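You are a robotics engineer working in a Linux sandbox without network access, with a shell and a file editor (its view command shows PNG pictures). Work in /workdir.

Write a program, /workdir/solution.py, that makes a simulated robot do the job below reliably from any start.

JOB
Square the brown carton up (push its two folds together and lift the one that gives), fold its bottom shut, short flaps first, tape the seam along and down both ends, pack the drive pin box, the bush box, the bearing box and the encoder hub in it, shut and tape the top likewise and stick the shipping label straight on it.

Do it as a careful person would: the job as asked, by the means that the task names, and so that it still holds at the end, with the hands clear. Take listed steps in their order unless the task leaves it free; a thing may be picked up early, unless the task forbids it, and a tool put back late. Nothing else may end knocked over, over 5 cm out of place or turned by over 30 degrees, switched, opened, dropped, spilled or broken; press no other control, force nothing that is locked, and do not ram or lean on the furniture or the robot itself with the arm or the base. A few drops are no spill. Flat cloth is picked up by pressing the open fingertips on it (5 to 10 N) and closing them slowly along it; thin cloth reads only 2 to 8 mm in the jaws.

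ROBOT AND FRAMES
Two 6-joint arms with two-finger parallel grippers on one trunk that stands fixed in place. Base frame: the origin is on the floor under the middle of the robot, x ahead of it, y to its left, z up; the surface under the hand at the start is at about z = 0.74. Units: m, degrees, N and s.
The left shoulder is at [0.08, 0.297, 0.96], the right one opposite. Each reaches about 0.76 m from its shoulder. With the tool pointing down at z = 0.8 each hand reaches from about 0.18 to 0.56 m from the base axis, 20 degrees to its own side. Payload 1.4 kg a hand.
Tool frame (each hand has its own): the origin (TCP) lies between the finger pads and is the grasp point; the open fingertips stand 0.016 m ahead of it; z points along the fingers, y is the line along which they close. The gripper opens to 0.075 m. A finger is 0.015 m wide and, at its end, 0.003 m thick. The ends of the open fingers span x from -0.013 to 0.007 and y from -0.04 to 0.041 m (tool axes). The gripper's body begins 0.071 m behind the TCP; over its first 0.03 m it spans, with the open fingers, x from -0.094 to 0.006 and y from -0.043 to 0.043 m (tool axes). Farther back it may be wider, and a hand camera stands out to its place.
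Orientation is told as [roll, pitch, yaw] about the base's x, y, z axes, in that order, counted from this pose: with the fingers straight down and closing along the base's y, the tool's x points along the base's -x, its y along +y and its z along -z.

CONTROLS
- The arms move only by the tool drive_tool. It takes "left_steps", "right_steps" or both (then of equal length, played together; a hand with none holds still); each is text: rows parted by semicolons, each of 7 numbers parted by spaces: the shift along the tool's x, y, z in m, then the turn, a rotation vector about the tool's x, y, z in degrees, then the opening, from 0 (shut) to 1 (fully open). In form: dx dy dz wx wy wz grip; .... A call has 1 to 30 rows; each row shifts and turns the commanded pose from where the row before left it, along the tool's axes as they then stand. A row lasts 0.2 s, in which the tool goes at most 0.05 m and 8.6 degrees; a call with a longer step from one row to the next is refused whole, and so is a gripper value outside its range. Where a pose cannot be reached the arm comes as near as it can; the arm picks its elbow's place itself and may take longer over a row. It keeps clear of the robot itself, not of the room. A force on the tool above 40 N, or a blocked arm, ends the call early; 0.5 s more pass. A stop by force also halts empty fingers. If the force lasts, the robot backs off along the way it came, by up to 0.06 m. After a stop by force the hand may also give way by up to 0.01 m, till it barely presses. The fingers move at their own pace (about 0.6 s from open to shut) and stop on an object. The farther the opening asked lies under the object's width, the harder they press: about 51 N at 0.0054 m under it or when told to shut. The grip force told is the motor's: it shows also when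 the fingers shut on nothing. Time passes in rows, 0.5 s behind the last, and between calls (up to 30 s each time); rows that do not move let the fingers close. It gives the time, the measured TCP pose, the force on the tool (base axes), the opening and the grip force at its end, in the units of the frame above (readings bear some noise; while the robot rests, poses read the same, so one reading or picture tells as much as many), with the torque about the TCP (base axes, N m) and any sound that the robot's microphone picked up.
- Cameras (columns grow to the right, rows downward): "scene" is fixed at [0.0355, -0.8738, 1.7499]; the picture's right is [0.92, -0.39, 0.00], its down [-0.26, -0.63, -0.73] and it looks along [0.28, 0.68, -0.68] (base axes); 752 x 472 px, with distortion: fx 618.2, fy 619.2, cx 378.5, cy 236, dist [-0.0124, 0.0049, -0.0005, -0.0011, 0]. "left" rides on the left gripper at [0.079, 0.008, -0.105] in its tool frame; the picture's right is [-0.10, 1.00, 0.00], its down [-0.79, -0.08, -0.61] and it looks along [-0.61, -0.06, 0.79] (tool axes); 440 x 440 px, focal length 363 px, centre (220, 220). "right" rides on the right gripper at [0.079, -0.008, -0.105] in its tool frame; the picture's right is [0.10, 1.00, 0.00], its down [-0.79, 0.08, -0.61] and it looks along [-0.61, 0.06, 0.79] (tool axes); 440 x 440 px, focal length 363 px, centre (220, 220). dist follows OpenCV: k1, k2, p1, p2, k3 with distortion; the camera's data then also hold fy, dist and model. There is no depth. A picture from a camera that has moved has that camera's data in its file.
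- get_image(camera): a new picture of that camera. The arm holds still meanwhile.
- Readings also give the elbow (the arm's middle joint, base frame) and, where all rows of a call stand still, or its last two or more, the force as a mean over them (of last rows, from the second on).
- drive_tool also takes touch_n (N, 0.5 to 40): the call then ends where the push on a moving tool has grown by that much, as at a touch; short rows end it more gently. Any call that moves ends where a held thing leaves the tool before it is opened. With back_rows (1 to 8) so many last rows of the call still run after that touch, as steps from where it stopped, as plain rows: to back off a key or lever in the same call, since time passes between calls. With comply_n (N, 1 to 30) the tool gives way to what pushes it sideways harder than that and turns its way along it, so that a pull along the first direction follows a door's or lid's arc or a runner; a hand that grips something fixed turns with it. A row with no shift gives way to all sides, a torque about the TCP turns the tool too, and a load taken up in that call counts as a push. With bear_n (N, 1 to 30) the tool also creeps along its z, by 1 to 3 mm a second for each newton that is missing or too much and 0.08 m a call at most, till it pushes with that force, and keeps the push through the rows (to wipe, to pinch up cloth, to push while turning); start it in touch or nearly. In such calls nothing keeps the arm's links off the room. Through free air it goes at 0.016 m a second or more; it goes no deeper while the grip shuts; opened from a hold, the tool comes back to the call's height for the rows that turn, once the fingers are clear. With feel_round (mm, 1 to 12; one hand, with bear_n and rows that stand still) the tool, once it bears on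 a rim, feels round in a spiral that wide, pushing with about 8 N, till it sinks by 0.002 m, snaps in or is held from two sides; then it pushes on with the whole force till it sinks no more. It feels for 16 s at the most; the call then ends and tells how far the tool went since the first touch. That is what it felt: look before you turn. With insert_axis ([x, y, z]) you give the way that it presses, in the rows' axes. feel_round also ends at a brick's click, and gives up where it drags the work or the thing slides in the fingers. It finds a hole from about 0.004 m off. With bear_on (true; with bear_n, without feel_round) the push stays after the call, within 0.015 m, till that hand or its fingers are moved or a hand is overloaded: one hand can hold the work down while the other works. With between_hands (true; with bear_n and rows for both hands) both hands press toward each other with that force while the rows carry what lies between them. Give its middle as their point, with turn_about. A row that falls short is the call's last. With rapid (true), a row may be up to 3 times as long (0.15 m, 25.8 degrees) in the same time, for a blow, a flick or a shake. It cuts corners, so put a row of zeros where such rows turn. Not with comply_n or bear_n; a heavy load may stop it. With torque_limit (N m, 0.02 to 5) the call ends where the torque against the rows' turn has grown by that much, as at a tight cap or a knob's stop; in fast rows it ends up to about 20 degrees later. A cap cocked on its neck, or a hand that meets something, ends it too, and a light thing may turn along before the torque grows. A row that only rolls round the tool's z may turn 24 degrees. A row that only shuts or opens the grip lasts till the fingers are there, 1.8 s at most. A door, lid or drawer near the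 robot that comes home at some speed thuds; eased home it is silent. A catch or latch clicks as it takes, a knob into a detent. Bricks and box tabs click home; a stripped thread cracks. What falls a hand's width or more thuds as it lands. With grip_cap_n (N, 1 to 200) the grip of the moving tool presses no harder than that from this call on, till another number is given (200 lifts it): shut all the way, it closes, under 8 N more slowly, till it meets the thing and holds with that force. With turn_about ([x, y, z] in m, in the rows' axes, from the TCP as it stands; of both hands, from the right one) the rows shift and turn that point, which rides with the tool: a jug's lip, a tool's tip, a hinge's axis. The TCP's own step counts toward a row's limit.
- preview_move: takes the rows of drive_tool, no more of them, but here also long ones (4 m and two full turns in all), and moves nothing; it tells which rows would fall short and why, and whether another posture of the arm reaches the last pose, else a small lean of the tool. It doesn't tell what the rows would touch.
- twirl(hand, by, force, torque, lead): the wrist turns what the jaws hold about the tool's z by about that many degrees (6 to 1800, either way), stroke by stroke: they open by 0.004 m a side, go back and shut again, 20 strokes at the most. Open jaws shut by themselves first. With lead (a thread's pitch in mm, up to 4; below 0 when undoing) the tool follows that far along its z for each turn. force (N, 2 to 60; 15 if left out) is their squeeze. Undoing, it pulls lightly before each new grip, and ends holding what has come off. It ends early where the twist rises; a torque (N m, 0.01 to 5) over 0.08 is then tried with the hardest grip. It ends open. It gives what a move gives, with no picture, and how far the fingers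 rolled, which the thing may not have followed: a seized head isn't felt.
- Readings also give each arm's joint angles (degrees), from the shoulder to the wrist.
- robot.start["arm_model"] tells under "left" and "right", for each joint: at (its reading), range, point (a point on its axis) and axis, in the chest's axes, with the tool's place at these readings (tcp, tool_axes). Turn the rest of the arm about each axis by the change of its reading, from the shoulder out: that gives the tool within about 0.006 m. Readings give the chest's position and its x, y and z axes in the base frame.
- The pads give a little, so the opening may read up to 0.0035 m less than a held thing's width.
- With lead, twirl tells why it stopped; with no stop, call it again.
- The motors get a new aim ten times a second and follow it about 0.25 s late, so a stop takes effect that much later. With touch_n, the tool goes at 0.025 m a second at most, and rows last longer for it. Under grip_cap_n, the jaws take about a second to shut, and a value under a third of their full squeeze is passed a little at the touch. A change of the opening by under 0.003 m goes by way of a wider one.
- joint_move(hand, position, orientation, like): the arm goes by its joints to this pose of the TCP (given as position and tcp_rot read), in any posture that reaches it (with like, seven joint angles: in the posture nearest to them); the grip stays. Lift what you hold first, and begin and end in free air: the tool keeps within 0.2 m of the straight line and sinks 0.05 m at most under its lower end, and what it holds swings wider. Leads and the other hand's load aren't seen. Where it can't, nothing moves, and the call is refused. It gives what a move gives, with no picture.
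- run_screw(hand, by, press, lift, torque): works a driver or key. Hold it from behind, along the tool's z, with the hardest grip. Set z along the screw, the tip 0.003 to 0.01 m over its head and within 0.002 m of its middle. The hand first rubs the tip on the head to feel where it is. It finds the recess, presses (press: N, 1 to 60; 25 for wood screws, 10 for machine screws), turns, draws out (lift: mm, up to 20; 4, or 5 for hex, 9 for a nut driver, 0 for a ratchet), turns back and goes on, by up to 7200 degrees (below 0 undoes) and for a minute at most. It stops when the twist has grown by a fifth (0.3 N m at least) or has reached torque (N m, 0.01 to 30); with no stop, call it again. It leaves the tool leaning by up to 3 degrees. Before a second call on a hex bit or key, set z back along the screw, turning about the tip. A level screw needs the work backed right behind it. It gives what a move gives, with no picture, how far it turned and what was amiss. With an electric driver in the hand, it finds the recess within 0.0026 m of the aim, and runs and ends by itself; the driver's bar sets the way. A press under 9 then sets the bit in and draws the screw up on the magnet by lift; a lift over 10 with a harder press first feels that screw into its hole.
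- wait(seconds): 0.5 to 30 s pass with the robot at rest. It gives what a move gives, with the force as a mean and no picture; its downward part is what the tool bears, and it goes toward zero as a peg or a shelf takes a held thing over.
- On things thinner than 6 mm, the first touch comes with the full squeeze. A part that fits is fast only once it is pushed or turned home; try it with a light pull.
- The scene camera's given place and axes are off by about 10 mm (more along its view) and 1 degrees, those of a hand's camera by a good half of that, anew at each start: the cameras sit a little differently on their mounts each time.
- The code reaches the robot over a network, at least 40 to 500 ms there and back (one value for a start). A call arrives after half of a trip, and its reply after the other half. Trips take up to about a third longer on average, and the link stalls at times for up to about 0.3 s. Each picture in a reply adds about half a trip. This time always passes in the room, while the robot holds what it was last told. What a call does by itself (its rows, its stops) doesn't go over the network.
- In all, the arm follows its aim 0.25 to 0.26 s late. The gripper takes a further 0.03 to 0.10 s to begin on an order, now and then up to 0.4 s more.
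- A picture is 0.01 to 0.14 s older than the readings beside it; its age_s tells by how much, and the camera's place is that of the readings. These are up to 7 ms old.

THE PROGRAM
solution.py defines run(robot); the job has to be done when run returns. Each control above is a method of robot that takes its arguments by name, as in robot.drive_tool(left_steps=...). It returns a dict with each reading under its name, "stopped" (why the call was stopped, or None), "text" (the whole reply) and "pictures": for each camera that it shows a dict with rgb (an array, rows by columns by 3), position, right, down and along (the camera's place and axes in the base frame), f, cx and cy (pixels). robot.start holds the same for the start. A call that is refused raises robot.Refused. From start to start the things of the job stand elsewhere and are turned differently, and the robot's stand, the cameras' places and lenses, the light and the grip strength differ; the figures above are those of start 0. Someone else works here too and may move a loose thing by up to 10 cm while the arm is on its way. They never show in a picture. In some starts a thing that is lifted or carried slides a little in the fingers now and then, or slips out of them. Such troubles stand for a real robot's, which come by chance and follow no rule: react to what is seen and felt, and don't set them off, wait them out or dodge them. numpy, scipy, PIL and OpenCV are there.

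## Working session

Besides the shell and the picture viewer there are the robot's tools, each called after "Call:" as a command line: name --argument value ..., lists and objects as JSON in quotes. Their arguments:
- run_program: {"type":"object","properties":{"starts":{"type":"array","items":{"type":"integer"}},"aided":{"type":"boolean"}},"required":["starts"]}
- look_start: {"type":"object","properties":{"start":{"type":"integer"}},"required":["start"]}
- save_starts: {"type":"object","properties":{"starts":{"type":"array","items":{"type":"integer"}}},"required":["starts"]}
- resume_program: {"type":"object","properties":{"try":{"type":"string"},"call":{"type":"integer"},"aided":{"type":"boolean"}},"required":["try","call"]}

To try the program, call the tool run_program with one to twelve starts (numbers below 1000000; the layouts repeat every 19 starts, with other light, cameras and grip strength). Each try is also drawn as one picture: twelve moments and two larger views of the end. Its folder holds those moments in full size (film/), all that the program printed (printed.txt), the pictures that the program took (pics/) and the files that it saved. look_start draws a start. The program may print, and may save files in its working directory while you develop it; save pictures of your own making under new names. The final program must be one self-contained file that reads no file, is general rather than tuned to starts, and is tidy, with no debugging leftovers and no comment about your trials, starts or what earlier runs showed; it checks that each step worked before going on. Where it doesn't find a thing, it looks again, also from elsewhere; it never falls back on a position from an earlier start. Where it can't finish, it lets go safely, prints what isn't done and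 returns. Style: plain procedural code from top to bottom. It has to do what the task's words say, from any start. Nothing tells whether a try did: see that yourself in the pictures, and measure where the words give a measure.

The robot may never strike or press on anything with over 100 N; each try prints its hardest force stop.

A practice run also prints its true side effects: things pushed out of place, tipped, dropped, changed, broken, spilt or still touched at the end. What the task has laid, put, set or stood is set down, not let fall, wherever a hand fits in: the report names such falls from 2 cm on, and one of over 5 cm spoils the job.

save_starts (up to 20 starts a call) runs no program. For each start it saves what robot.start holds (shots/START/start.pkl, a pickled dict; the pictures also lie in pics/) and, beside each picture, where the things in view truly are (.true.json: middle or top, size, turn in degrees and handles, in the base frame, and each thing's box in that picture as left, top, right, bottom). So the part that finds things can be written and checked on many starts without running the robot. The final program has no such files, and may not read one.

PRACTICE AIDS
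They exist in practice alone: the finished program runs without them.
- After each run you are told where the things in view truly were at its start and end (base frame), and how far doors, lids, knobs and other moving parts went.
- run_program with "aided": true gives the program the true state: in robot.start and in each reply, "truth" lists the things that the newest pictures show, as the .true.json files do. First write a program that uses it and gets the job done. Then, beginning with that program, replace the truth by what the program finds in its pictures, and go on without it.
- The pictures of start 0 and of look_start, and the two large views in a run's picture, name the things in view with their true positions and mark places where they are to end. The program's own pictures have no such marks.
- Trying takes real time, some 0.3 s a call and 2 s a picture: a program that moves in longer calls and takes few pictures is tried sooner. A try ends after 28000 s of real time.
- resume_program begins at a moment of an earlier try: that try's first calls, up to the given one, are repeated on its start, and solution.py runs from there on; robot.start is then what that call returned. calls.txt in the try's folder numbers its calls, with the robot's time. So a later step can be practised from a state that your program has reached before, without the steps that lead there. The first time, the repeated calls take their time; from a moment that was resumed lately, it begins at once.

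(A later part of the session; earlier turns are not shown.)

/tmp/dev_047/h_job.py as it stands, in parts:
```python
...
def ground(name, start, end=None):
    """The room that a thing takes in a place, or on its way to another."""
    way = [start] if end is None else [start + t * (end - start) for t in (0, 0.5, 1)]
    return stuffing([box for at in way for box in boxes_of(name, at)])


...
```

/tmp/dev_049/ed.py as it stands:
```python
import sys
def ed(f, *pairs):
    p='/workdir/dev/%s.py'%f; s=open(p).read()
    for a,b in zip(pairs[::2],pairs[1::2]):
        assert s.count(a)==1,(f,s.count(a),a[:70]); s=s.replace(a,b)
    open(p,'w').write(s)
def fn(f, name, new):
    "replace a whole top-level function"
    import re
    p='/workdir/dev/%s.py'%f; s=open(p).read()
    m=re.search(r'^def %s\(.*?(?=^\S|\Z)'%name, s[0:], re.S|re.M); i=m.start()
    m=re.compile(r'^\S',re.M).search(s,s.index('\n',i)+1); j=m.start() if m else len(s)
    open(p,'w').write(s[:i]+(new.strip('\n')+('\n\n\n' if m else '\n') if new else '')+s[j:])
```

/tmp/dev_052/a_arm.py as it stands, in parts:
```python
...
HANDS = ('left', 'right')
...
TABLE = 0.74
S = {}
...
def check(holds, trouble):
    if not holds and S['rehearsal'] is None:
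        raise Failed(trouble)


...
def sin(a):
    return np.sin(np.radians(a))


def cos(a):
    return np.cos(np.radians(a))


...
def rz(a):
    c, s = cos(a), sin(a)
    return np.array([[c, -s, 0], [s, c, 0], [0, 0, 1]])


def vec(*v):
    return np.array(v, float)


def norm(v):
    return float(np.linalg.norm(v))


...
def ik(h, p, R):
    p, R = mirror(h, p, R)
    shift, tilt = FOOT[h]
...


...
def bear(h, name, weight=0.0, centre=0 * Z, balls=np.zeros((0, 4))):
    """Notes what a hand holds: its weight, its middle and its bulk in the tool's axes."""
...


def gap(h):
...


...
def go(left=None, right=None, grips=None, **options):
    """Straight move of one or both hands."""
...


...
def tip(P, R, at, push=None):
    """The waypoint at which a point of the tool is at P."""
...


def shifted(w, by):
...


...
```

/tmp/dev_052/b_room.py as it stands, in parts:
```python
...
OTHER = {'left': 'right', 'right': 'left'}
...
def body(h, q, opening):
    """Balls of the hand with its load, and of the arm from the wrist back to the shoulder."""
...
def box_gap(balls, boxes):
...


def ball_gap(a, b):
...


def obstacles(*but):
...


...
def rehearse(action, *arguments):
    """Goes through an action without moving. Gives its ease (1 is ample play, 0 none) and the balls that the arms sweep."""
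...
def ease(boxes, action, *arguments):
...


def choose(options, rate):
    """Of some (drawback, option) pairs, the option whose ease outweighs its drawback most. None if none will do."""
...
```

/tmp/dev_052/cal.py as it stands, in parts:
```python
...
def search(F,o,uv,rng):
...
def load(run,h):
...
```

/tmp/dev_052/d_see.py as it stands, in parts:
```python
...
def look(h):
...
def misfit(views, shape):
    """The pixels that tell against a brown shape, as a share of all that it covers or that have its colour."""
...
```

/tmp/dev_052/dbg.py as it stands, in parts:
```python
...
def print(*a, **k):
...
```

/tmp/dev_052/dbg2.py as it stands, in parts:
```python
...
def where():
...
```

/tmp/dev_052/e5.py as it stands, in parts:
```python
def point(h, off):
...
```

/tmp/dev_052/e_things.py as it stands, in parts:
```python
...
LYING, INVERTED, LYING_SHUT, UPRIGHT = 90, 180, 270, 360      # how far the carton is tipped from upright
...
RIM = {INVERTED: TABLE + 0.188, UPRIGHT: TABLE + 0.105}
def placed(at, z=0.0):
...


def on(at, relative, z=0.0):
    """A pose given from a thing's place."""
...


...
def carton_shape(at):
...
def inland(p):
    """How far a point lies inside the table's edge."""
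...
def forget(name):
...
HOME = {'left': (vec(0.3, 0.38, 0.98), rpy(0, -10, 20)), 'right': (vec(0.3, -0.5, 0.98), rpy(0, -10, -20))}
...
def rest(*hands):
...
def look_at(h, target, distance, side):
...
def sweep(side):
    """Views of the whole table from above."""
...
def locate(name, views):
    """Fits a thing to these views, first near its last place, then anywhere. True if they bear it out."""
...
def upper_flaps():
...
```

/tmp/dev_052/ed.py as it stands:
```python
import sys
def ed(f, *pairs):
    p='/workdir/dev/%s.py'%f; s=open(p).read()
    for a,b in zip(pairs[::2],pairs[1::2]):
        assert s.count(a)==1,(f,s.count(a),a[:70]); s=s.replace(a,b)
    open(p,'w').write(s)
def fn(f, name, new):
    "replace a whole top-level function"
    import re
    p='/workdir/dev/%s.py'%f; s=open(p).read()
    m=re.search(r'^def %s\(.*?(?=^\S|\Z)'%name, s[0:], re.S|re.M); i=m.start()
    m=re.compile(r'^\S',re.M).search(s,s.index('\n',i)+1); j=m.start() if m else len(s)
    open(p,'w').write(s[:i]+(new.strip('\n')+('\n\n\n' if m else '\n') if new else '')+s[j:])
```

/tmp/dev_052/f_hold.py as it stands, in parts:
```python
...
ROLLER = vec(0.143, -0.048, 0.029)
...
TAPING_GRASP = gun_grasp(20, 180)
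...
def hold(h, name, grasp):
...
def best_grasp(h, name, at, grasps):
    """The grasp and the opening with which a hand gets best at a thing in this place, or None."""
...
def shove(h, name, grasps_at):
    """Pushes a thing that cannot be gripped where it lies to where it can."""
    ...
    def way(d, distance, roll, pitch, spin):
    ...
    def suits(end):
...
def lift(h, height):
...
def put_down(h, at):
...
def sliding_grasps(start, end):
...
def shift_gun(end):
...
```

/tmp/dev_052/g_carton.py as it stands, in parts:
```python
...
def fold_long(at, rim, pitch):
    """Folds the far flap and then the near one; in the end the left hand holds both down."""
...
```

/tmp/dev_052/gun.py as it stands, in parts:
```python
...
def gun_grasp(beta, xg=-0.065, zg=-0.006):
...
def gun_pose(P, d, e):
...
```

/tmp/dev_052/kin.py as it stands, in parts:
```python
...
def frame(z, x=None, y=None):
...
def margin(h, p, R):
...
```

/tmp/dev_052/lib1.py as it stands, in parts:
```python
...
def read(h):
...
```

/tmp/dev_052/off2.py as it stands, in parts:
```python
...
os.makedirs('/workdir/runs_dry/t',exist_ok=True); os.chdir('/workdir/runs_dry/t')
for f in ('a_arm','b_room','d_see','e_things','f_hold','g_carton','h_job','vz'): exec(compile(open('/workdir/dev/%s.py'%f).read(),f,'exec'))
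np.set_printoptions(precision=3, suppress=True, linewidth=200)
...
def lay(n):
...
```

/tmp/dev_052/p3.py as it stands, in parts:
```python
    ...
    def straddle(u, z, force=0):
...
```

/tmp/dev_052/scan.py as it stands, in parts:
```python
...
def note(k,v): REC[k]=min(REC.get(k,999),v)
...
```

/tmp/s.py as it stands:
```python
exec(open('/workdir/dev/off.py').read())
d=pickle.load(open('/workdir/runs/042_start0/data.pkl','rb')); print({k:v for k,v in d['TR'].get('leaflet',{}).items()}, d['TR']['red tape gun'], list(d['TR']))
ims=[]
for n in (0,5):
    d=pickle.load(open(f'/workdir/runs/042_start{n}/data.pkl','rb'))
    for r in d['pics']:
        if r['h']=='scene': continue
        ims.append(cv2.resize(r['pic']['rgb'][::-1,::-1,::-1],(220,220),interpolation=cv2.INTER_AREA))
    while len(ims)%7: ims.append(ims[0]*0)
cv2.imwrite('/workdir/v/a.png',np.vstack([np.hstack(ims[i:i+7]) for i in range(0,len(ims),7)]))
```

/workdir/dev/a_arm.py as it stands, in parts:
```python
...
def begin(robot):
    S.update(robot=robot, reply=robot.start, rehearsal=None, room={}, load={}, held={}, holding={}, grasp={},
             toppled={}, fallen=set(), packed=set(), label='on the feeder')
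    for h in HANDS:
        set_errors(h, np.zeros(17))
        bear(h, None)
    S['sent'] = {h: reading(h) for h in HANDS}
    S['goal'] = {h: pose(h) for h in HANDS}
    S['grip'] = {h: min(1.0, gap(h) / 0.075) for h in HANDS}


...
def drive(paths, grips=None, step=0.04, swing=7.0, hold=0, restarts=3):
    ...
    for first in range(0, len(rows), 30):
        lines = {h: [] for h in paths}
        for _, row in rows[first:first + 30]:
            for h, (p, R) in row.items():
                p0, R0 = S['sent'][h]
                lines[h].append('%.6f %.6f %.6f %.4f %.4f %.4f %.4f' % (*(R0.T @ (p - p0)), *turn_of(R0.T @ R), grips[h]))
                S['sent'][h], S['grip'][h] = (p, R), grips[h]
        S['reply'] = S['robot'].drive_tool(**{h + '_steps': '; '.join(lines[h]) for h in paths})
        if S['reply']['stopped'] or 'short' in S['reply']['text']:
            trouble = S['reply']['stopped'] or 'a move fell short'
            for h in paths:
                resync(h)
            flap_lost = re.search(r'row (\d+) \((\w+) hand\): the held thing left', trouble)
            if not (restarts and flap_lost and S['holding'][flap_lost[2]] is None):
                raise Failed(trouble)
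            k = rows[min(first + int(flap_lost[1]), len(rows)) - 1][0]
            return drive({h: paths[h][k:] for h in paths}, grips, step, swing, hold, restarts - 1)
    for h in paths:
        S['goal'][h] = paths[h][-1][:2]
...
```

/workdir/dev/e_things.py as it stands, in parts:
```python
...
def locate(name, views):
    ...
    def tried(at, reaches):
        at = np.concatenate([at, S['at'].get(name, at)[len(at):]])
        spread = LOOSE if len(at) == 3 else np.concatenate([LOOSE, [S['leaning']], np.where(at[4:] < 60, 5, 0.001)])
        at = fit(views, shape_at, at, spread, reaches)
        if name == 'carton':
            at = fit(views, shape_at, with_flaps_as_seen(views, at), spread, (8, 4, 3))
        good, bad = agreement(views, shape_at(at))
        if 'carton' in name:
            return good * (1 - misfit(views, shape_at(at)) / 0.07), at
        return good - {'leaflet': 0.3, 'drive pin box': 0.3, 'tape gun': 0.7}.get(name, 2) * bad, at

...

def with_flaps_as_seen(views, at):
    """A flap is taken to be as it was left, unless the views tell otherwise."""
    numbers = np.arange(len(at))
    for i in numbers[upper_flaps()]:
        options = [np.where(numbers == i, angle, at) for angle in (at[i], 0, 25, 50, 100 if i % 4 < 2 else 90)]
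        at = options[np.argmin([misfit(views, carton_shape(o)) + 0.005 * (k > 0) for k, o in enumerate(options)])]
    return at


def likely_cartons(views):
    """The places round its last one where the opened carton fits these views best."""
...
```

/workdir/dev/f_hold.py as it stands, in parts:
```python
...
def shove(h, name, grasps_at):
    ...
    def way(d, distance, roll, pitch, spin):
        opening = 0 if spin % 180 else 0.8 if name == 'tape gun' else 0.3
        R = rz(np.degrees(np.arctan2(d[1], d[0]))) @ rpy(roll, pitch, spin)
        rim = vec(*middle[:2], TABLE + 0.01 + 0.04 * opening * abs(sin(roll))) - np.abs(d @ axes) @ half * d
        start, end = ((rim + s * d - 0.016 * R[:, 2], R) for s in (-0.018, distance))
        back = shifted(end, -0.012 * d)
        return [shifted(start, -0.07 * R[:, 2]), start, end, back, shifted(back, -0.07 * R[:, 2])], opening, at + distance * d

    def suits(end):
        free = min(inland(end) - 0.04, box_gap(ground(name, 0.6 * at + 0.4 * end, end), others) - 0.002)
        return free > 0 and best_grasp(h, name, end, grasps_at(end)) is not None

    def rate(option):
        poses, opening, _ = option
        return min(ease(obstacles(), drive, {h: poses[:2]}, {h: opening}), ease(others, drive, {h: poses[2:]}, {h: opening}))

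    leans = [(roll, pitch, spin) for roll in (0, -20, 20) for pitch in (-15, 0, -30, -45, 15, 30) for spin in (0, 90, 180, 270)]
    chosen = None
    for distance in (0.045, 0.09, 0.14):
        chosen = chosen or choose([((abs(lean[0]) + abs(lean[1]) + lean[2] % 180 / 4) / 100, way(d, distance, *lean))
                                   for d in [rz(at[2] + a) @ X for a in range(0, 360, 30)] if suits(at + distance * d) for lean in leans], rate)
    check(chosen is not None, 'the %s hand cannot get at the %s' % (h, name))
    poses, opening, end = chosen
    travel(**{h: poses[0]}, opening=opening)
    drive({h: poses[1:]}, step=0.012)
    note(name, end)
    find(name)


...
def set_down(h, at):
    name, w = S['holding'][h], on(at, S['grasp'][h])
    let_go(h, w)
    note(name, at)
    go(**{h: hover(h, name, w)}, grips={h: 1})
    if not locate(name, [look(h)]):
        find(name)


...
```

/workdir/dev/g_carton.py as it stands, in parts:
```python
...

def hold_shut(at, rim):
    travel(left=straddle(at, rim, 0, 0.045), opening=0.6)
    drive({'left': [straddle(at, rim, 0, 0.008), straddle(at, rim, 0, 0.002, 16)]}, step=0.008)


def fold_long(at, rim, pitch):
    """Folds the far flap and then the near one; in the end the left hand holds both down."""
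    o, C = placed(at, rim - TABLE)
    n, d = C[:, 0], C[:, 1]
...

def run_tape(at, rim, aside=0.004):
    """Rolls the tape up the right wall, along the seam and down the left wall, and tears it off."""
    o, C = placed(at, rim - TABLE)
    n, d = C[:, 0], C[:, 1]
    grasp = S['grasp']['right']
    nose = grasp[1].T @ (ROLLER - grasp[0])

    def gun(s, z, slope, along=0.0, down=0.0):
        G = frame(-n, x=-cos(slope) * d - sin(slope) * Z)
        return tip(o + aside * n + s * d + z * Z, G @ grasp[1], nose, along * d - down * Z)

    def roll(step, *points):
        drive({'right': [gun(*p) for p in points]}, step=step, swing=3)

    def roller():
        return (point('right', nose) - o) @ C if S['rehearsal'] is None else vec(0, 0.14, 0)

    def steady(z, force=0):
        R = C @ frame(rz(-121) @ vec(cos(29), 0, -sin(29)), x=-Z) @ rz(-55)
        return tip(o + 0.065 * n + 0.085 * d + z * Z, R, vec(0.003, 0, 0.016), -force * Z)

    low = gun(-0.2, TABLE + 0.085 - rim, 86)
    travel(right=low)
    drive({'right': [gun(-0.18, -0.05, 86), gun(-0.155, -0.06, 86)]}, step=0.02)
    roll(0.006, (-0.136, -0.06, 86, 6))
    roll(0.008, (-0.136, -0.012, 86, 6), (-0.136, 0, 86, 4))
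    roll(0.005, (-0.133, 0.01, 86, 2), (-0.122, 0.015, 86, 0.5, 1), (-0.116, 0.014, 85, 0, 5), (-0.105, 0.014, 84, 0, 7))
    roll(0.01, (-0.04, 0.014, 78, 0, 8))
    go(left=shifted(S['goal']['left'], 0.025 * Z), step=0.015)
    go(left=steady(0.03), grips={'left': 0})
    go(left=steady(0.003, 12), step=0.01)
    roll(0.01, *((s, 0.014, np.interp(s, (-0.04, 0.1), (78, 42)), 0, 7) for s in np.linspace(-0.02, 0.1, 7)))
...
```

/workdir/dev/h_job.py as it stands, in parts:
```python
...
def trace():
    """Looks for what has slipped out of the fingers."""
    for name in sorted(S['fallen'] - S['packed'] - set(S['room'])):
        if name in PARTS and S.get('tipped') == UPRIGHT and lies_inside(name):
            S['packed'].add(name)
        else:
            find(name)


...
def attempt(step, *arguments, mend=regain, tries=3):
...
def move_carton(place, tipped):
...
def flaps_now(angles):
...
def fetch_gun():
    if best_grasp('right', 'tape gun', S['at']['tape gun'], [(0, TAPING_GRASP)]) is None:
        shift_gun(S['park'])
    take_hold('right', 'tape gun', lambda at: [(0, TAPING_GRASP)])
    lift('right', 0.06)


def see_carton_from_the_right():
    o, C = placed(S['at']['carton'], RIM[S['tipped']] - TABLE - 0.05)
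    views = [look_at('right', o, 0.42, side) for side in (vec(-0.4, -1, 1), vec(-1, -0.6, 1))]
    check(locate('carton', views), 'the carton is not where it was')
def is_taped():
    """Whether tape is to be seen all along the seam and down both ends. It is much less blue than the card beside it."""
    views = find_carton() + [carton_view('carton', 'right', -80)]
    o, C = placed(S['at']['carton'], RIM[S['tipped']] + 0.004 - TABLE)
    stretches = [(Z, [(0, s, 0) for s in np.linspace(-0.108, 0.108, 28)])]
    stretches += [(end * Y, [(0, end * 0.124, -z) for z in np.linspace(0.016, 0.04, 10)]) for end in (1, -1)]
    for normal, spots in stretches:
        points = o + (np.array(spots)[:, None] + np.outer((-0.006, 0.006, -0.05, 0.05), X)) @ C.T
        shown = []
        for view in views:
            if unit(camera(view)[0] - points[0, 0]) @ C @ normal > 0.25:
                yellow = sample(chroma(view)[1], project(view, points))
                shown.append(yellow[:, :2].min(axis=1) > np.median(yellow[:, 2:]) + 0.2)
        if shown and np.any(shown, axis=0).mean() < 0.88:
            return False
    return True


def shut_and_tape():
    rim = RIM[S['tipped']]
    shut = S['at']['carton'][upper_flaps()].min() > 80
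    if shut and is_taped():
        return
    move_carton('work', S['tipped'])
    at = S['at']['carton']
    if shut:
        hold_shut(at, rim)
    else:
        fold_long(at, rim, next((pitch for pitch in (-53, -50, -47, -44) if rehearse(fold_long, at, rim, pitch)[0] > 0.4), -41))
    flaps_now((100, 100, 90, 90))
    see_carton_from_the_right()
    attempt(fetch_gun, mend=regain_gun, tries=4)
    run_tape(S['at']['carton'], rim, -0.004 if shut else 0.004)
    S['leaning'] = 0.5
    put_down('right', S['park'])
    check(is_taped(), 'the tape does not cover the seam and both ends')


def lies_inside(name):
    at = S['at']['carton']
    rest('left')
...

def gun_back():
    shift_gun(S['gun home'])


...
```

```bash
cd /workdir; sed -n '1597p;1609p;1600p;1615p' runs/052_start20/solution.py | cut -c1-140; for n in 20 24 34; do grep 'would meet' runs/052_start$n/log.txt | head -1 | cut -c1-200; done; echo 20; ./G 52 20 'meet the other' 22 170 | grep -v 'run_tape:'; echo 22; ./G 52 22 'fetch_gun' 22 190; echo 26;  ./G 52 26 'fetch_gun' 22 170
```

```text
    travel(right=low)
    roll(0.008, (-0.136, -0.012, 86, 6), (-0.136, 0, 86, 4))
        roll(0.004, (s, 0.009, 40, 0, 0.8))
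    roll(0.006, (s, -0.016, 38, -5), (s, -0.06, 38, -5))
  >> call 221 run_tape:1607 right hand out of reach, approached as far as the arm can: row 4 (row 4: the arm would meet the other arm; short by 0.003 m and 2.0 degrees) | heard: rip
  >> call 244 run_tape:1609 right hand out of reach, approached as far as the arm can: row 1 (row 1: the arm would meet the other arm; short by 0.003 m and 0.0 degrees)
  >> call 261 run_tape:1609 right hand out of reach, approached as far as the arm can: row 1 (row 1: the arm would meet the other arm; short by 0.004 m and 0.0 degrees)
20
shut and tape: a move fell short
 >> call 228 withdraw:1789 right hand out of reach: row 1 (row 1: the arm would meet the other arm; short by 0.011 m and 0.0 degrees)
it found no way there; nothing moved
 >> call 230 withdraw:1789 heard: snap
 see tape gun [42] ok [ 0.341 -0.682 26.449] moved (-11,-33,-9) err (-2,-1,-1) 57/6 
 see carton [43, 44] ok [ 0.42  -0.177 31.66 ] moved (5,4,2) err (-1,-1,-0) 239/5 0.010 [89, 100, 100, 90, 90, 0, 0, 1, 2] wall 89 bot 98,94,90,90 top 0,0,2,-1
 see carton [45, 46] ok [ 0.423 -0.18  31.323] moved (3,-3,-0) err (2,-4,-1) 173/10 0.023 [89, 100, 100, 90, 90, -2, -1, 0, 0] wall 89 bot 98,94,90,90 top 0,0,2,-1
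 taped False view 47
 see carton [48, 49] ok [ 0.418 -0.182 31.655] moved (-5,-2,0) err (-4,-6,-0) 164/25 0.016 [90, 100, 100, 90, 90, 6, 2, 4, 0] wall 89 bot 98,94,90,90 top 0,0,1,0
== fetch_gun t505 cpu33 call 267
 see tape gun [50] ok [ 0.342 -0.682 26.472] moved (1,-0,0) err (-1,-1,-1) 61/7 
22
== fetch_gun t377 cpu27 call 201
 see tape gun [41] ok [ 0.383 -0.646 34.695] moved (-2,0,-1) err (-3,-0,-0) 73/6 
 >> call 212 run_tape:1597 stopped in row 25 (right hand): the held thing left the tool
shut and tape: stopped in row 25 (right hand): the held thing left the tool
 see carton [42, 43] ok [ 0.421 -0.178 31.947] moved (3,6,-0) err (-3,4,-0) 156/92 0.027 [89, 100, 50, 50, 90, 15, 1, 0, 3] wall 88 bot 99,94,54,53 top 0,0,2,0
 see tape gun [44] ok [  0.585  -0.49  119.964] moved (114,-6,85) err (-1,-2,-0) 82/7 
 still [45, 46] 0.047 err (-3,4,-0)
shut and tape: the far long flap does not go down
 see carton [47, 48] ok [ 0.43  -0.178 33.225] moved (9,0,1) err (-2,1,-1) 169/103 0.033 [87, 100, 50, 49, 90, 13, 2, 0, 2] wall 88 bot 99,94,53,54 top 0,0,1,0
 still [49, 50] 0.049 err (-2,1,-1)
shut and tape: the far long flap does not go down
 see carton [51, 52] ok [ 0.437 -0.177 35.109] moved (8,1,2) err (-2,1,-1) 167/87 0.034 [87, 100, 50, 50, 90, 12, 1, -1, 0] wall 88 bot 98,94,53,54 top 0,0,1,0
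 still [53, 54] 0.014 err (-2,1,-1)
 >> call 277 carry_carton:1474 stopped in row 6 (left hand): the force on the tool passed its limit at 44 N
shut and tape: stopped in row 6 (left hand): the force on the tool passed its limit at 44 N
END t545 cpu39
26
== fetch_gun t374 cpu49 call 184
 see tape gun [39] ok [ 0.352 -0.652 34.842] moved (3,-4,-0) err (4,-4,-0) 102/7 
 >> call 191 reach_down:1203 stopped in row 4 (right hand): the force on the tool passed its limit at 42 N
fetch gun: stopped in row 4 (right hand): the force on the tool passed its limit at 42 N
 see tape gun [40] ok [ 0.354 -0.675 37.146] moved (2,-23,2) err (1,-2,0) 103/9 
SHOVE right tape gun [ 0.354 -0.675 37.146]
 see tape gun [41] ok [ 0.345 -0.627 21.049] moved (-4,3,-16) err (1,-2,0) 84/1 
 to [ 0.345 -0.627 21.049]
 see tape gun [42] ok [ 0.345 -0.629 20.867] moved (-0,-2,-0) err (1,-4,-0) 77/6 
 run_tape:1598 c215 F [-2, 2, 5] [3, -2, -4]
 run_tape:1599 c216 F [-2, 3, 6] [8, -5, -3]
 run_tape:1600 c217 F [0, 2, 6] [0, -3, -2]
 run_tape:1601 c218 F [-1, 2, 5] [6, -2, 0]
 run_tape:1602 c219 F [-1, 1, 4] [2, 0, 4]
 run_tape:1603 c220 F [0, 0, -2] [0, 0, 2]
 run_tape:1604 c221 F [-1, 0, 1] [0, -1, 3]
 run_tape:1605 c222 F [-3, 2, 1] [1, -1, 2]
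 run_tape:1606 c223 F [-1, 1, 0] [0, -2, 2]
 run_tape:1607 c224 F [-3, 1, 0] [1, -2, -3]
 run_tape:1609 c225 F [-2, 1, 0] [1, -3, -3]
 run_tape:1609 c226 F [-2, 1, -1] [0, -3, -6]
 run_tape:1609 c227 F [-1, 1, 0] [0, -4, -5]
```

```bash
cd /workdir; echo 31; ./G 52 31 'call 597' 12 170 | grep -v 'run_tape:'; grep -n 'taped' runs/052_start{20,31}/log.txt;  ./G 52 31 'call 369' 9 150; echo 36; ./G 52 36 'pack bush box' 40 150 | grep -v ' NO '; echo 19; ./G 52 19 'pack bush box' 8 150
```

```text
31
 see tape gun [94] ok [ 0.292 -0.65  35.562] moved (2,-0,1) err (0,-2,-0) 98/9 
 see carton [95, 96] NO [ 0.428 -0.167 33.13 ] moved (0,0,0) err (-2,-0,-1) 149/14 0.069 [87, 100, 100, 90, 90, 100, 100, 90, 90] wall 88 bot 90,90,90,90 top 96,91,90,90
 see carton [95, 96, 97] ok [ 0.429 -0.164 34.297] moved (1,3,1) err (-0,3,0) 235/48 0.063 [87, 100, 100, 90, 90, 100, 100, 90, 90] wall 88 bot 90,90,90,90 top 96,91,90,9
 taped False view 98
shut and tape: the tape does not cover the seam and both ends
MARGIN withdraw:1789 right [  -6.453    5.061   80.608   82.29    79.296 -109.7  ]
 see carton [99, 100] ok [ 0.428 -0.165 33.943] moved (-1,-2,-0) err (-2,1,-0) 117/17 0.044 [88, 100, 100, 90, 90, 100, 100, 90, 90] wall 88 bot 90,90,90,90 top 96,91,90,
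 see carton [101, 102] ok [ 0.427 -0.167 33.385] moved (-0,-1,-1) err (-2,-0,-1) 195/12 0.049 [88, 100, 100, 90, 90, 100, 100, 90, 90] wall 88 bot 90,90,90,90 top 96,91,9
runs/052_start20/log.txt:68:   taped False view 47
runs/052_start20/log.txt:102:   taped False view 54
runs/052_start20/log.txt:106:   taped False view 59
runs/052_start20/log.txt:110:   taped False view 64
runs/052_start31/log.txt:74:   taped True view 43
runs/052_start31/log.txt:170:   taped False view 98
runs/052_start31/log.txt:175:   taped False view 103
runs/052_start31/log.txt:207:   taped False view 111
runs/052_start31/log.txt:212:   taped False view 116
 >> call 369 lift:1286 stopped in row 1 (left hand): the held thing left the tool
pack: stopped in row 1 (left hand): the held thing left the tool
 see carton [63, 64] ok [ 0.373 -0.279  9.819] moved (-0,-1,0) err (0,1,-0) 248/27 0.032 [88, 100, 100, 90, 90, 1, 4, 2, -1] wall 88 bot 90,90,90,90 t
 inside bearing box False view 65
 see bearing box [66] ok [ 0.194  0.066 74.121] moved (1,-3,-1) err (-4,1,0) 61/0 
 see bearing box [67] ok [ 0.193  0.066 73.571] moved (-1,1,-1) err (-5,1,-0) 81/0 
 see bearing box [68] ok [ 0.248 -0.001 60.868] moved (3,-1,1) err (-2,3,-0) 77/0 
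 see bearing box [69] NO [ 0.248 -0.001 60.868] moved (0,0,0) err (-2,3,-0) 61/6 
 see bearing box [70] ok [ 0.247 -0.002 61.098] moved (-1,-0,0) err (-3,2,0) 61/0 
36
== pack bush box t652 cpu39 call 316
 see bush box [57] ok [ 0.276  0.235 66.839] moved (0,-1,0) err (1,-1,-0) 91/0 
 >> call 323 reach_down:1203 stopped in row 4 (left hand): the force on the tool passed its limit at 54 N
pack: stopped in row 4 (left hand): the force on the tool passed its limit at 54 N
 see carton [58, 59] ok [ 0.371 -0.278 10.524] moved (-3,-1,-0) err (-3,-2,-0) 238/23 0.028 [88, 100, 100, 90, 90, 1, 5, 1, 3] wall 88 bot 90,90,90,90
 see bush box [60] ok [ 0.228  0.265 53.912] moved (-48,31,-13) err (2,0,-0) 83/0 
 see bush box [61] ok [ 0.227  0.265 53.805] moved (-1,-1,-0) err (1,-0,-0) 96/0 
 see bush box [62] ok [ 0.293 -0.024 -0.526] moved (-2,1,-1) err (-1,-1,-1) 92/0 
 see bush box [63] ok [ 0.293 -0.024 -0.292] moved (-1,-1,0) err (-1,-1,-0) 86/0 
 still [64] 0.025 err (-3,-2,-0)
 inside bush box True view 65
== pack bearing box t772 cpu44 call 381
 see bearing box [66] ok [0.387 0.22  3.314] moved (-0,-1,0) err (1,-2,-1) 96/0 
 see bearing box [67] ok [  0.269  -0.049 -29.665] moved (-1,1,0) err (1,-2,0) 95/0 
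 see bearing box [69] ok [  0.266  -0.048 -29.885] moved (-3,1,-0) err (-2,-1,0) 63/0 
 >> call 412 take_hold:1270 right hand out of reach: row 18 (row 18: the arm would meet the other arm; short by 0.026 m and 4.0 degrees)
pack: a move fell short
 see carton [70, 71] ok [ 0.361 -0.279 15.953] moved (-10,-1,5) err (-0,-2,-0) 257/22 0.008 [88, 100, 100, 90, 90, 2, 5, 3, -3] wall 88 bot 90,90,90,9
 see bearing box [73] ok [  0.266  -0.048 -29.82 ] moved (-0,0,0) err (-2,-1,0) 63/0 
 >> call 434 take_hold:1270 right hand out of reach: row 22 (row 22: the arm would meet the other arm; short by 0.019 m and 3.0 degrees) | stopped in 
pack: stopped in row 23 (right hand): the force on the tool passed its limit at 40 N
 see carton [74, 75] ok [ 0.312 -0.211 36.808] moved (-49,68,21) err (9,0,-4) 179/89 0.041 [88, 100, 100, 90, 90, 2, 7, -9, -7] wall 88 bot 90,90,90,9
SHOVE left bearing box [  0.266  -0.048 -29.82 ]
pack: the left hand cannot get at the bearing box
 see carton [76, 77] ok [ 0.303 -0.211 41.084] moved (-9,0,4) err (-0,0,0) 219/25 0.009 [88, 100, 100, 90, 90, 3, 0, -17, -3] wall 88 bot 90,90,90,90 
SHOVE left bearing box [  0.266  -0.048 -29.82 ]
pack: the left hand cannot get at the bearing box
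END t978 cpu65
19
== pack bush box t719 cpu39 call 348
 see bush box [61] ok [ 0.245  0.314 69.682] moved (-1,-1,-1) err (-7,0,-0) 89/0 
 see bush box [62] ok [ 0.303 -0.032  0.866] moved (8,-7,1) err (-4,-0,-0) 89/0 
 see bush box [63] ok [ 0.304 -0.032  0.897] moved (1,1,0) err (-3,0,-0) 87/0 
pack: the fingers missed the bush box
 see carton [64, 65] ok [ 0.376 -0.28  10.655] moved (-1,0,-0) err (-3,1,1) 239/45 0.029 [88, 100, 100, 90, 90, 1, 3, 1, -2] wall 88 bot 90,90,90,90 t
 see bush box [66] NO [ 0.304 -0.032  0.897] moved (0,0,0) err (7,33,11) 0/106 
 see bush box [67] NO [ 0.304 -0.032  0.897] moved (0,0,0) err (7,33,11) 0/73 
```

```bash
cd /workdir; cat > /tmp/q7.py <<'Q'
exec(open('/workdir/dev/off2.py').read())
lay(1); d=pickle.load(open('/workdir/runs/052_start20/ck_05.pkl','rb')); S.update(d['S']); S['zone']=d['zone']
at=vec(0.421,-0.177,30)
if sys.argv[1]=='a':
  for rim in RIM.values():
    rec=[]
    def im(paths,grips):
        for h,path in paths.items():
            for w in path:
                S['goal'][h]=w[:2]; S['grip'][h]=grips[h]
                A,B=(np.vstack(body(k,ik(k,*S['goal'][k]),S['grip'][k])) for k in HANDS)
                D=cdist(A[:,:3],B[:,:3])-A[:,3:]-B[:,3]; i,j=np.unravel_index(D.argmin(),D.shape)
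                rec.append((round(D.min(),3),i-len(A),j-len(B),(B[j,:3]-A[i,:3]).round(3)@rz(30), len(rec)))
    imagine=im; S['goal']['left']=straddle(at,rim,0,0.002)[:2]; hold('right','tape gun',TAPING_GRASP); rehearse(run_tape,at,rim)
    print(len(rec)); [print(r) for r in sorted(rec,key=lambda r:r[0])[:5]]
else:
  forget('carton'); S['tipped']=INVERTED; note('carton',[*at,88,100,100,90,90,0,0,0,0]); bear('right',None)
  S['goal']['right']=HOME['right']
  def find(n): pass
  for g in ((0.586,-0.488,120),(0.55,-0.557,93),(0.64,-0.57,103),(0.5,-0.5,150),(0.5,-0.6,70)):
    g=vec(*g); note('tape gun',g); t=time.time()
    print(g,'taping',best_grasp('right','tape gun',g,[(0,TAPING_GRASP)]) is not None,'slide',len(sliding_grasps(g,S['park'])),best_grasp('right','tape gun',g,sliding_grasps(g,S['park'])) is not None,
      [(p,y,round(ease(obstacles('tape gun'),reach_down,'right',on(g,gun_grasp(p,y)),1),1)) for p in (-20,10,40) for y in (0,180)])
Q
(OMP_NUM_THREADS=1 timeout 100 python3 /tmp/q7.py a > /tmp/o0 2>&1 & OMP_NUM_THREADS=1 timeout 100 python3 /tmp/q7.py b > /tmp/o1 2>&1; wait); cat /tmp/o0 /tmp/o1 | sed 's/np.float64//g; s/np.int64//g' | cut -c1-220; OMP_NUM_THREADS=1 timeout 100 python3 - <<'Q'
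import cv2,numpy as np,pickle,glob
a=[cv2.resize(cv2.imread(f),(440,276)) for f in sorted(glob.glob('runs/052_start26/film/*.png'))[6:9]]
b=[pickle.load(open('runs/052_start31/views/%03d.pkl'%k,'rb'))[0]['rgb'][...,::-1] for k in (95,96,98)]
cv2.imwrite('v/a.png',np.vstack([np.hstack(a),np.hstack(b)])); print(sorted(glob.glob('runs/052_start26/film/*.png'))[5:10])
Q
./G 52 26 'c227' 14 140
```

```text
38
((0.021), (-9), (-136), array([-0.052, -0.021, -0.035]), 23)
((0.022), (-9), (-136), array([-0.052, -0.029, -0.031]), 22)
((0.026), (-9), (-136), array([-0.052, -0.04 , -0.027]), 21)
((0.028), (-9), (-136), array([-0.051, -0.011, -0.05 ]), 24)
((0.028), (-17), (-112), array([-0.058, -0.014,  0.006]), 28)
38
((0.028), (-17), (-112), array([-0.058, -0.014,  0.006]), 28)
((0.028), (-17), (-112), array([-0.058, -0.013,  0.009]), 29)
((0.03), (-66), (-31), array([-0.042, -0.008,  0.008]), 19)
((0.031), (-66), (-31), array([-0.042,  0.011,  0.008]), 20)
((0.032), (-66), (-31), array([-0.041,  0.013,  0.011]), 34)
[  0.586  -0.488 120.   ] taping False slide 0 False [(-20, 0, -9), (-20, 180, -9), (10, 0, -9), (10, 180, -9), (40, 0, -9), (40, 180, -9)]
[ 0.55  -0.557 93.   ] taping False slide 0 False [(-20, 0, -9), (-20, 180, -9), (10, 0, -9), (10, 180, -9), (40, 0, -9), (40, 180, -9)]
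[  0.64  -0.57 103.  ] taping False slide 0 False [(-20, 0, -9), (-20, 180, -9), (10, 0, -9), (10, 180, -9), (40, 0, -9), (40, 180, -9)]
[  0.5  -0.5 150. ] taping False slide 0 False [(-20, 0, -9), (-20, 180, 1), (10, 0, -9), (10, 180, -9), (40, 0, -9), (40, 180, -9)]
[ 0.5 -0.6 70. ] taping False slide 0 False [(-20, 0, -9), (-20, 180, -9), (10, 0, -9), (10, 180, -9), (40, 0, -9), (40, 180, -9)]
['runs/052_start26/film/05_196s.png', 'runs/052_start26/film/06_275s.png', 'runs/052_start26/film/07_347s.png', 'runs/052_start26/film/08_433s.png', 'runs/052_start26/film/09_540s.png']
 run_tape:1609 c227 F [-1, 1, 0] [0, -4, -5]
 run_tape:1609 c228 F [-2, 1, 0] [2, -3, -5]
 run_tape:1609 c229 F [-1, 1, 0] [0, -4, -6]
 run_tape:1609 c230 F [-1, 1, -1] [0, -2, -6]
 run_tape:1612 c231 F [-2, 1, -1] [1, 0, -3]
 run_tape:1613 c232 F [0, 1, 0] [0, 1, -3]
 run_tape:1615 c233 F [-1, 0, 0] [0, 0, -3]
 run_tape:1616 c234 F [-1, 1, 0] [1, 1, -6]
 run_tape:1617 c235 F [-1, 0, 0] [0, 0, -6]
 run_tape:1618 c236 F [1, -1, 0] [-2, 0, -6]
 run_tape:1619 c237 F [0, -1, -2] [1, 2, -3]
 see tape gun [43] ok [ 0.352 -0.649 35.285] moved (2,1,0) err (0,-3,0) 75/8 
 see carton [44, 45] NO [ 0.414 -0.175 37.607] moved (0,0,0) err (152,312,-12) 0/271 0.937 [85, 100, 100, 90, 90, -2, 1, -1, 3] wall 88 bot 
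 see carton [44, 45, 46] NO [ 0.414 -0.175 37.607] moved (0,0,0) err (152,312,-12) 0/401 0.955 [85, 100, 100, 90, 90, -2, 1, -1, 3] wall 88 
```

View /workdir/v/a.png

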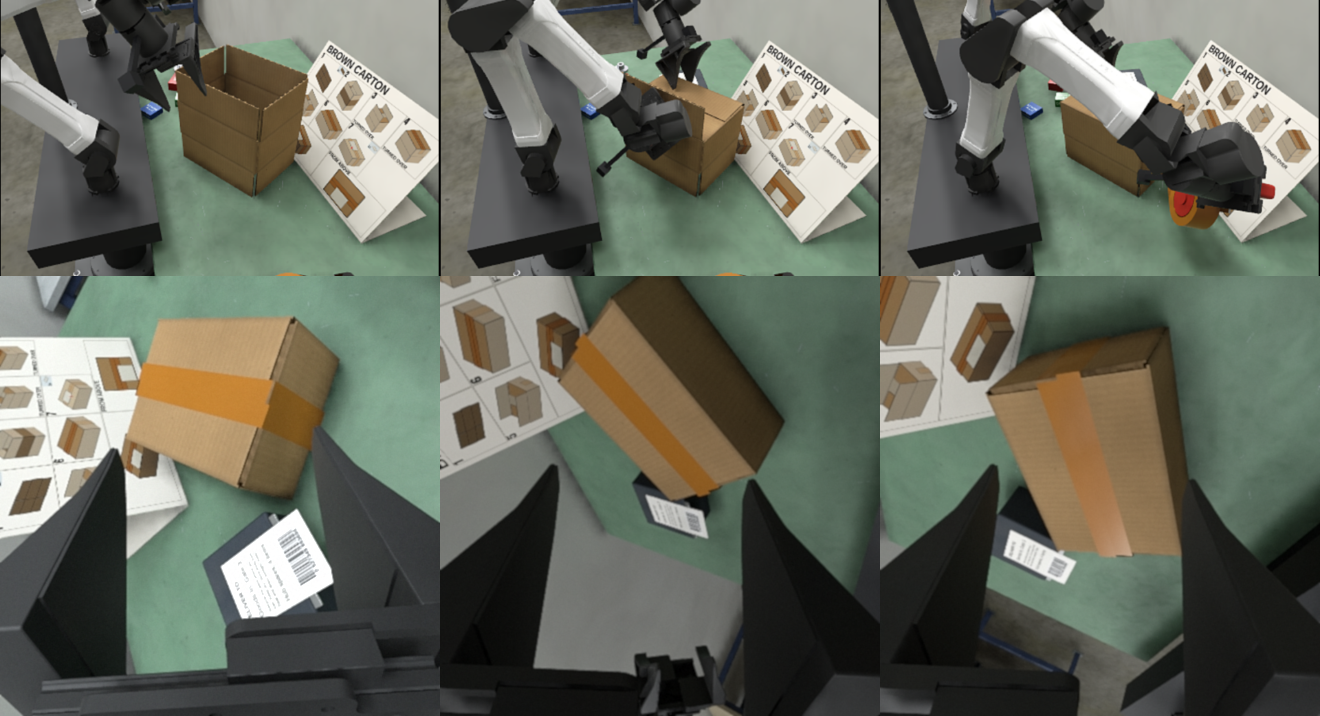

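```bash
cd /workdir; cat > /tmp/p7.py <<'Q'
exec(open('/workdir/dev/ed.py').read())
# small shortfalls
ed('a_arm', """            flap_lost = re.search(r'row (\\d+) \\((\\w+) hand\\): the held thing left', trouble)
""", """            short = re.findall(r'short by ([\\d.]+) m and ([\\d.]+) deg', S['reply']['text'] + told)
            if not stopped and short and (np.array(short, float) < (0.007, 4)).all():
                continue
            flap_lost = re.search(r'row (\\d+) \\((\\w+) hand\\): the held thing left', trouble)
""".replace("S['reply']['text'] + told", "told"),
"""        if S['reply']['stopped'] or 'short' in S['reply']['text']:
            trouble = S['reply']['stopped'] or 'a move fell short'
""", """        stopped, told = S['reply']['stopped'], S['reply']['text']
        if stopped or 'short' in told:
            trouble = stopped or 'a move fell short'
""")
# find with the working hand; toppled parts
fn('e_things','find','''
def find(name, h=None):
    """Looks for a thing where it was last, from several sides, and then all over the table."""
    views, middle = [], placed(S['at'][name], 0.02)[0]
    h = h or ('left' if middle[1] > -0.05 else 'right')
    if norm(S['goal'][OTHER[h]][0] - middle) < 0.3:
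        rest(OTHER[h])
    for side, distance in ((Z, 0.3), (vec(-0.5, 0.4, 1), 0.36), (vec(-0.5, -0.4, 1), 0.36)):
        try:
            views.append(look_at(h, middle, distance, side))
        except Failed as trouble:
            print(trouble)
        if views and locate(name, views):
            return
        S['fallen'].add(name)
    found = locate(name, sweep(vec(-0.2, 0, 1)))
    rest(OTHER[h])
    check(found, 'the %s is not to be seen' % name)
''')
ed('f_hold', "    note(name, end)\n    find(name)", "    note(name, end)\n    find(name, h)",
 "            find(name)\n            seen_from", "            find(name, h)\n            seen_from",
 "    if not locate(name, [look(h)]):\n        find(name)", "    if not locate(name, [look(h)]):\n        find(name, h)",
 """        start, end = ((rim + s * d - 0.016 * R[:, 2], R) for s in (-0.018, distance))
        back = shifted(end, -0.012 * d)
        return [shifted(start, -0.07 * R[:, 2]), start, end,""", """        rim = rim - (2 * half[2] - 0.01) * np.tan(np.radians(max(0, pitch))) * d
        start, end = ((rim + s * d - 0.016 * R[:, 2], R) for s in (-0.018, distance))
        back = shifted(end, -0.012 * d)
        return [shifted(start, -0.07 * R[:, 2]), start, end,""",
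 """    def suits(end):
        free = min(inland(end) - 0.04, box_gap(ground(name, 0.6 * at + 0.4 * end, end), others) - 0.002)
        return free > 0 and best_grasp(h, name, end, grasps_at(end)) is not None
""", """    def free(end):
        return min(inland(end) - 0.04, box_gap(ground(name, 0.6 * at + 0.4 * end, end), others) - 0.002) > 0

    def in_reach(end):
        return best_grasp(h, name, end, grasps_at(end)) is not None

    def nearer(end):
        return name == 'tape gun' and norm((end - S['park'])[:2]) < norm((at - S['park'])[:2]) - 0.6 * norm(end - at)
""",
"(-15, 0, -30, -45, 15, 30)", "(-15, 0, -30, -45, 15, 30, 42)",
"""    for distance in (0.045, 0.09, 0.14):
        chosen = chosen or choose([((abs(lean[0]) + abs(lean[1]) + lean[2] % 180 / 4) / 100, way(d, distance, *lean))
                                   for d in [rz(at[2] + a) @ X for a in range(0, 360, 30)] if suits(at + distance * d) for lean in leans], rate)
""", """    for suits, distance in ((in_reach, 0.045), (in_reach, 0.09), (in_reach, 0.14), (nearer, 0.12), (nearer, 0.06)):
        directions = [rz(at[2] + a) @ X for a in range(0, 360, 30) if chosen is None]
        directions = [d for d in directions if free(at + distance * d) and suits(at + distance * d)]
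        chosen = chosen or choose([((abs(lean[0]) + abs(lean[1]) + lean[2] % 180 / 4) / 100, way(d, distance, *lean))
                                   for d in directions for lean in leans], rate)
""")
# sprung flaps
fn('g_carton','hold_shut','''
def hold_shut(at, rim):
    """Presses both long flaps down together, once they are creased."""
    travel(left=straddle(at, rim, 0, 0.085), opening=0.85)
    drive({'left': [straddle(at, rim, 0, z, force) for z, force in ((0.05, 0), (0.03, 8), (0.015, 14), (0.006, 16))]}, step=0.008)
    go(left=straddle(at, rim, 0, 0.006, 6), grips={'left': 0.6}, step=0.006, hold=2)
    go(left=straddle(at, rim, 0, 0.002, 16), step=0.006)
''')
fn('e_things','with_flaps_as_seen','''
def with_flaps_as_seen(views, at):
    """A flap is taken to be as it was left, unless the views tell otherwise. The long ones may have sprung up together."""
    numbers = np.arange(len(at))
    flaps = numbers[upper_flaps()]
    for group in (flaps[2:], *flaps[::-1, None]):
        options = [at] + [np.where(np.isin(numbers, group), angle, at) for angle in (0, 25, 52, 100 if group[0] % 4 < 2 else 90)]
        at = options[np.argmin([misfit(views, carton_shape(o)) + 0.005 * (k > 0) for k, o in enumerate(options)])]
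    return at
''')
ed('g_carton', """def run_tape(at, rim, aside=0.004):
    \"\"\"Rolls the tape up the right wall, along the seam and down the left wall, and tears it off.\"\"\"
    o, C = placed(at, rim - TABLE)
    n, d = C[:, 0], C[:, 1]
    grasp = S['grasp']['right']
    nose = grasp[1].T @ (ROLLER - grasp[0])

    def gun(s, z, slope, along=0.0, down=0.0):
        G = frame(-n, x=-cos(slope) * d - sin(slope) * Z)
        return tip(o + aside * n + s * d + z * Z, G @ grasp[1], nose, along * d - down * Z)
""", """def gun_pose(at, rim, s, z, slope, along=0.0, down=0.0, aside=0.004):
    \"\"\"The gun's roller at a place along the seam and over the rim, with its pushes.\"\"\"
    o, C = placed(at, rim - TABLE)
    n, d = C[:, 0], C[:, 1]
    p, R = S['grasp']['right']
    return tip(o + aside * n + s * d + z * Z, frame(-n, x=-cos(slope) * d - sin(slope) * Z) @ R, R.T @ (ROLLER - p), along * d - down * Z)


def gun_ready(at, rim):
    return gun_pose(at, rim, -0.2, TABLE + 0.085 - rim, 86)


def run_tape(at, rim, aside=0.004):
    \"\"\"Rolls the tape up the right wall, along the seam and down the left wall, and tears it off.\"\"\"
    o, C = placed(at, rim - TABLE)
    n, d = C[:, 0], C[:, 1]
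    low = gun_ready(at, rim)

    def gun(*where):
        return gun_pose(at, rim, *where, aside=aside)
""", "point('right', nose)", "point('right', low[3])", """    low = gun(-0.2, TABLE + 0.085 - rim, 86)
    travel(right=low)
    drive({'right': [gun(-0.18,""", """    drive({'right': [low, gun(-0.18,""")
ed('h_job', "    lift('right', 0.06)\n\n\ndef see_carton", "    lift('right', 0.06)\n    travel(right=gun_ready(S['at']['carton'], RIM[S['tipped']]))\n    check(gap('right') > 0.012, 'the tape gun slipped out of the fingers')\n\n\ndef see_carton")
fn('h_job','shut_and_tape','''
def shut_and_tape():
    tipped = S['tipped']
    rim, runs = RIM[tipped], S['tape runs'].get(tipped, 0)
    if runs and S['at']['carton'][upper_flaps()].min() > 80 and (runs > 1 or is_taped()):
        return
    move_carton('work', tipped)
    at = S['at']['carton']
    if at[upper_flaps()][2:].min() > 40:
        hold_shut(at, rim)
    else:
        fold_long(at, rim, next((pitch for pitch in (-53, -50, -47, -44) if rehearse(fold_long, at, rim, pitch)[0] > 0.4), -41))
    flaps_now((100, 100, 90, 90))
    see_carton_from_the_right()
    attempt(fetch_gun, mend=regain_gun, tries=4)
    run_tape(S['at']['carton'], rim, -0.004 if runs else 0.004)
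    S['tape runs'][tipped], S['leaning'] = runs + 1, 0.5
    put_down('right', S['park'])
    if not is_taped():
        check(runs and S['at']['carton'][upper_flaps()].min() > 80, 'the tape does not cover the seam and both ends')
        print('The flaps stay shut after two strips, but the tape is not to be made out everywhere.')
''')
ed('a_arm', "packed=set(), label='on the feeder')", "packed=set(), label='on the feeder', **{'tape runs': {}})".replace("**{'tape runs': {}}", "strips={}"))
s=open('/workdir/dev/h_job.py').read().replace("S['tape runs']","S['strips']"); open('/workdir/dev/h_job.py','w').write(s)
ed('h_job', "shown.append(yellow[:, :2].min(axis=1) > np.median(yellow[:, 2:]) + 0.2)", "shown.append(yellow[:, :2].min(axis=1) > np.median(yellow[:, 2:]) + 0.12)")
ed('h_job', """def gun_back():
    shift_gun(S['gun home'])""", """def gun_back():
    trace()
    shift_gun(S['gun home'])""")
Q
python3 /tmp/p7.py; cat > /tmp/q8.py <<'Q'
exec(open('/workdir/dev/off2.py').read())
lay(1); d=pickle.load(open('/workdir/runs/052_start20/ck_05.pkl','rb')); S.update(d['S']); S['zone']=d['zone']
at=vec(0.418,-0.18,31.5)
if sys.argv[1]=='a':
  hold('right','tape gun',TAPING_GRASP); R_={}
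  for rim in RIM.values():
    ps=[gun_pose(at,rim,*p) for p in ((-0.04,.014,78),(0.04,.014,57),(.1,.014,42),(.124,.013,40),(.14,.009,40),(.15,-.014,38),(.14,-.06,38),(.17,-.05,55),(.195,.045,75),(.1,.05,86))]
    B=[body('right',ik('right',*p[:2]),0.28) for p in ps]; R_[rim]=(np.vstack([np.vstack([b[0][:79],b[1]]) for b in B]),np.vstack([b[0][79:] for b in B]))
  out=[]
  for az in (-135,-128,-121,-114,-107,-100):
   for dip in (22,29,36):
    for spin in (-75,-55,-35):
     for u,v in ((.065,.085),(.07,.1)):
      g=[]
      for rim in RIM.values():
        o,C=placed(at,rim-TABLE)
        for z in (0.003,0.035):
          w=tip(o+C@vec(u,v,z),C@frame(rz(az)@vec(cos(dip),0,-sin(dip)),x=-Z)@rz(spin),vec(.003,0,.016)); q=ik('left',*w[:2])
          if q is None: g.append((-1,-1,-1,-1,-1)); continue
          A=np.vstack(body('left',q,0)); g.append((ball_gap(A,R_[rim][0]),ball_gap(A,R_[rim][1]),margin('left',*w[:2])/400,box_gap(A[A[:,2]>0][14:][np.r_[0:0,42:79]],[(o-0.05*Z,C,vec(.088,.124,.054))]),np.r_[cdist(A[:,:3],R_[rim][0][:,:3]).min(1)-A[:,3]].argmin()))
      g=np.min(g,axis=0); out.append((round(min(g[0]-.01,g[1]+.005,g[2]),3),az,dip,spin,u,g.round(3)))
  [print(o) for o in sorted(out,key=lambda o:-o[0])[:6]]; print([o for o in out if o[1:5]==(-121,29,-55,.065)])
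else:
  S['tipped']=INVERTED; note('carton',[*at,88,100,100,90,90,0,0,0,0]); bear('right',None); S['goal']['right']=HOME['right']
  def find(n,h): pass
  def travel(**k): pass
  _d=drive
  def drive(p,*a,**k):
    if S['rehearsal'] is not None: return _d(p,*a,**k)
    print('    tool',p['right'][0][1][:,2],p['right'][0][1][:,0])
  for g in ((0.586,-0.488,120),(0.55,-0.557,93),(0.64,-0.57,103)):
    note('tape gun',g); G=lambda a: sliding_grasps(a,S['park'])
    for i in range(3):
      t=time.time(); a=S['at']['tape gun']
      if best_grasp('right','tape gun',a,G(a)): print('  grasp ok',a); break
      try: shove('right','tape gun',G); print(a,'->',S['at']['tape gun'],'%.0fs'%(time.time()-t),flush=True)
      except Failed as e: print(a,e,'%.0fs'%(time.time()-t),flush=True); break
Q
(OMP_NUM_THREADS=1 timeout 60 python3 /tmp/q8.py a > /tmp/o0 2>&1 & OMP_NUM_THREADS=1 timeout 60 python3 /tmp/q8.py b > /tmp/o1 2>&1; wait); cat /tmp/o0 /tmp/o1 | sed 's/np.float64//g; s/array//g' | cut -c1-200
```

```text
((0.028), -128, 22, -55, 0.07, ([ 0.038,  0.034,  0.067,  0.061, 77.   ]))
((0.027), -128, 22, -75, 0.07, ([ 0.037,  0.034,  0.066,  0.06 , 77.   ]))
((0.024), -128, 22, -35, 0.07, ([ 0.034,  0.034,  0.069,  0.061, 81.   ]))
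((0.024), -128, 29, -55, 0.07, ([ 0.034,  0.034,  0.083,  0.063, 77.   ]))
((0.024), -121, 22, -55, 0.07, ([ 0.034,  0.034,  0.08 ,  0.061, 77.   ]))
((0.023), -128, 29, -35, 0.07, ([ 0.033,  0.034,  0.084,  0.064, 81.   ]))
[((0.016), -121, 29, -55, 0.065, ([ 0.026,  0.027,  0.096,  0.053, 77.   ]))]
[  0.586  -0.488 120.   ] the right hand cannot get at the tape gun 1s
[ 0.55  -0.557 93.   ] the right hand cannot get at the tape gun 1s
[  0.64  -0.57 103.  ] the right hand cannot get at the tape gun 0s
```

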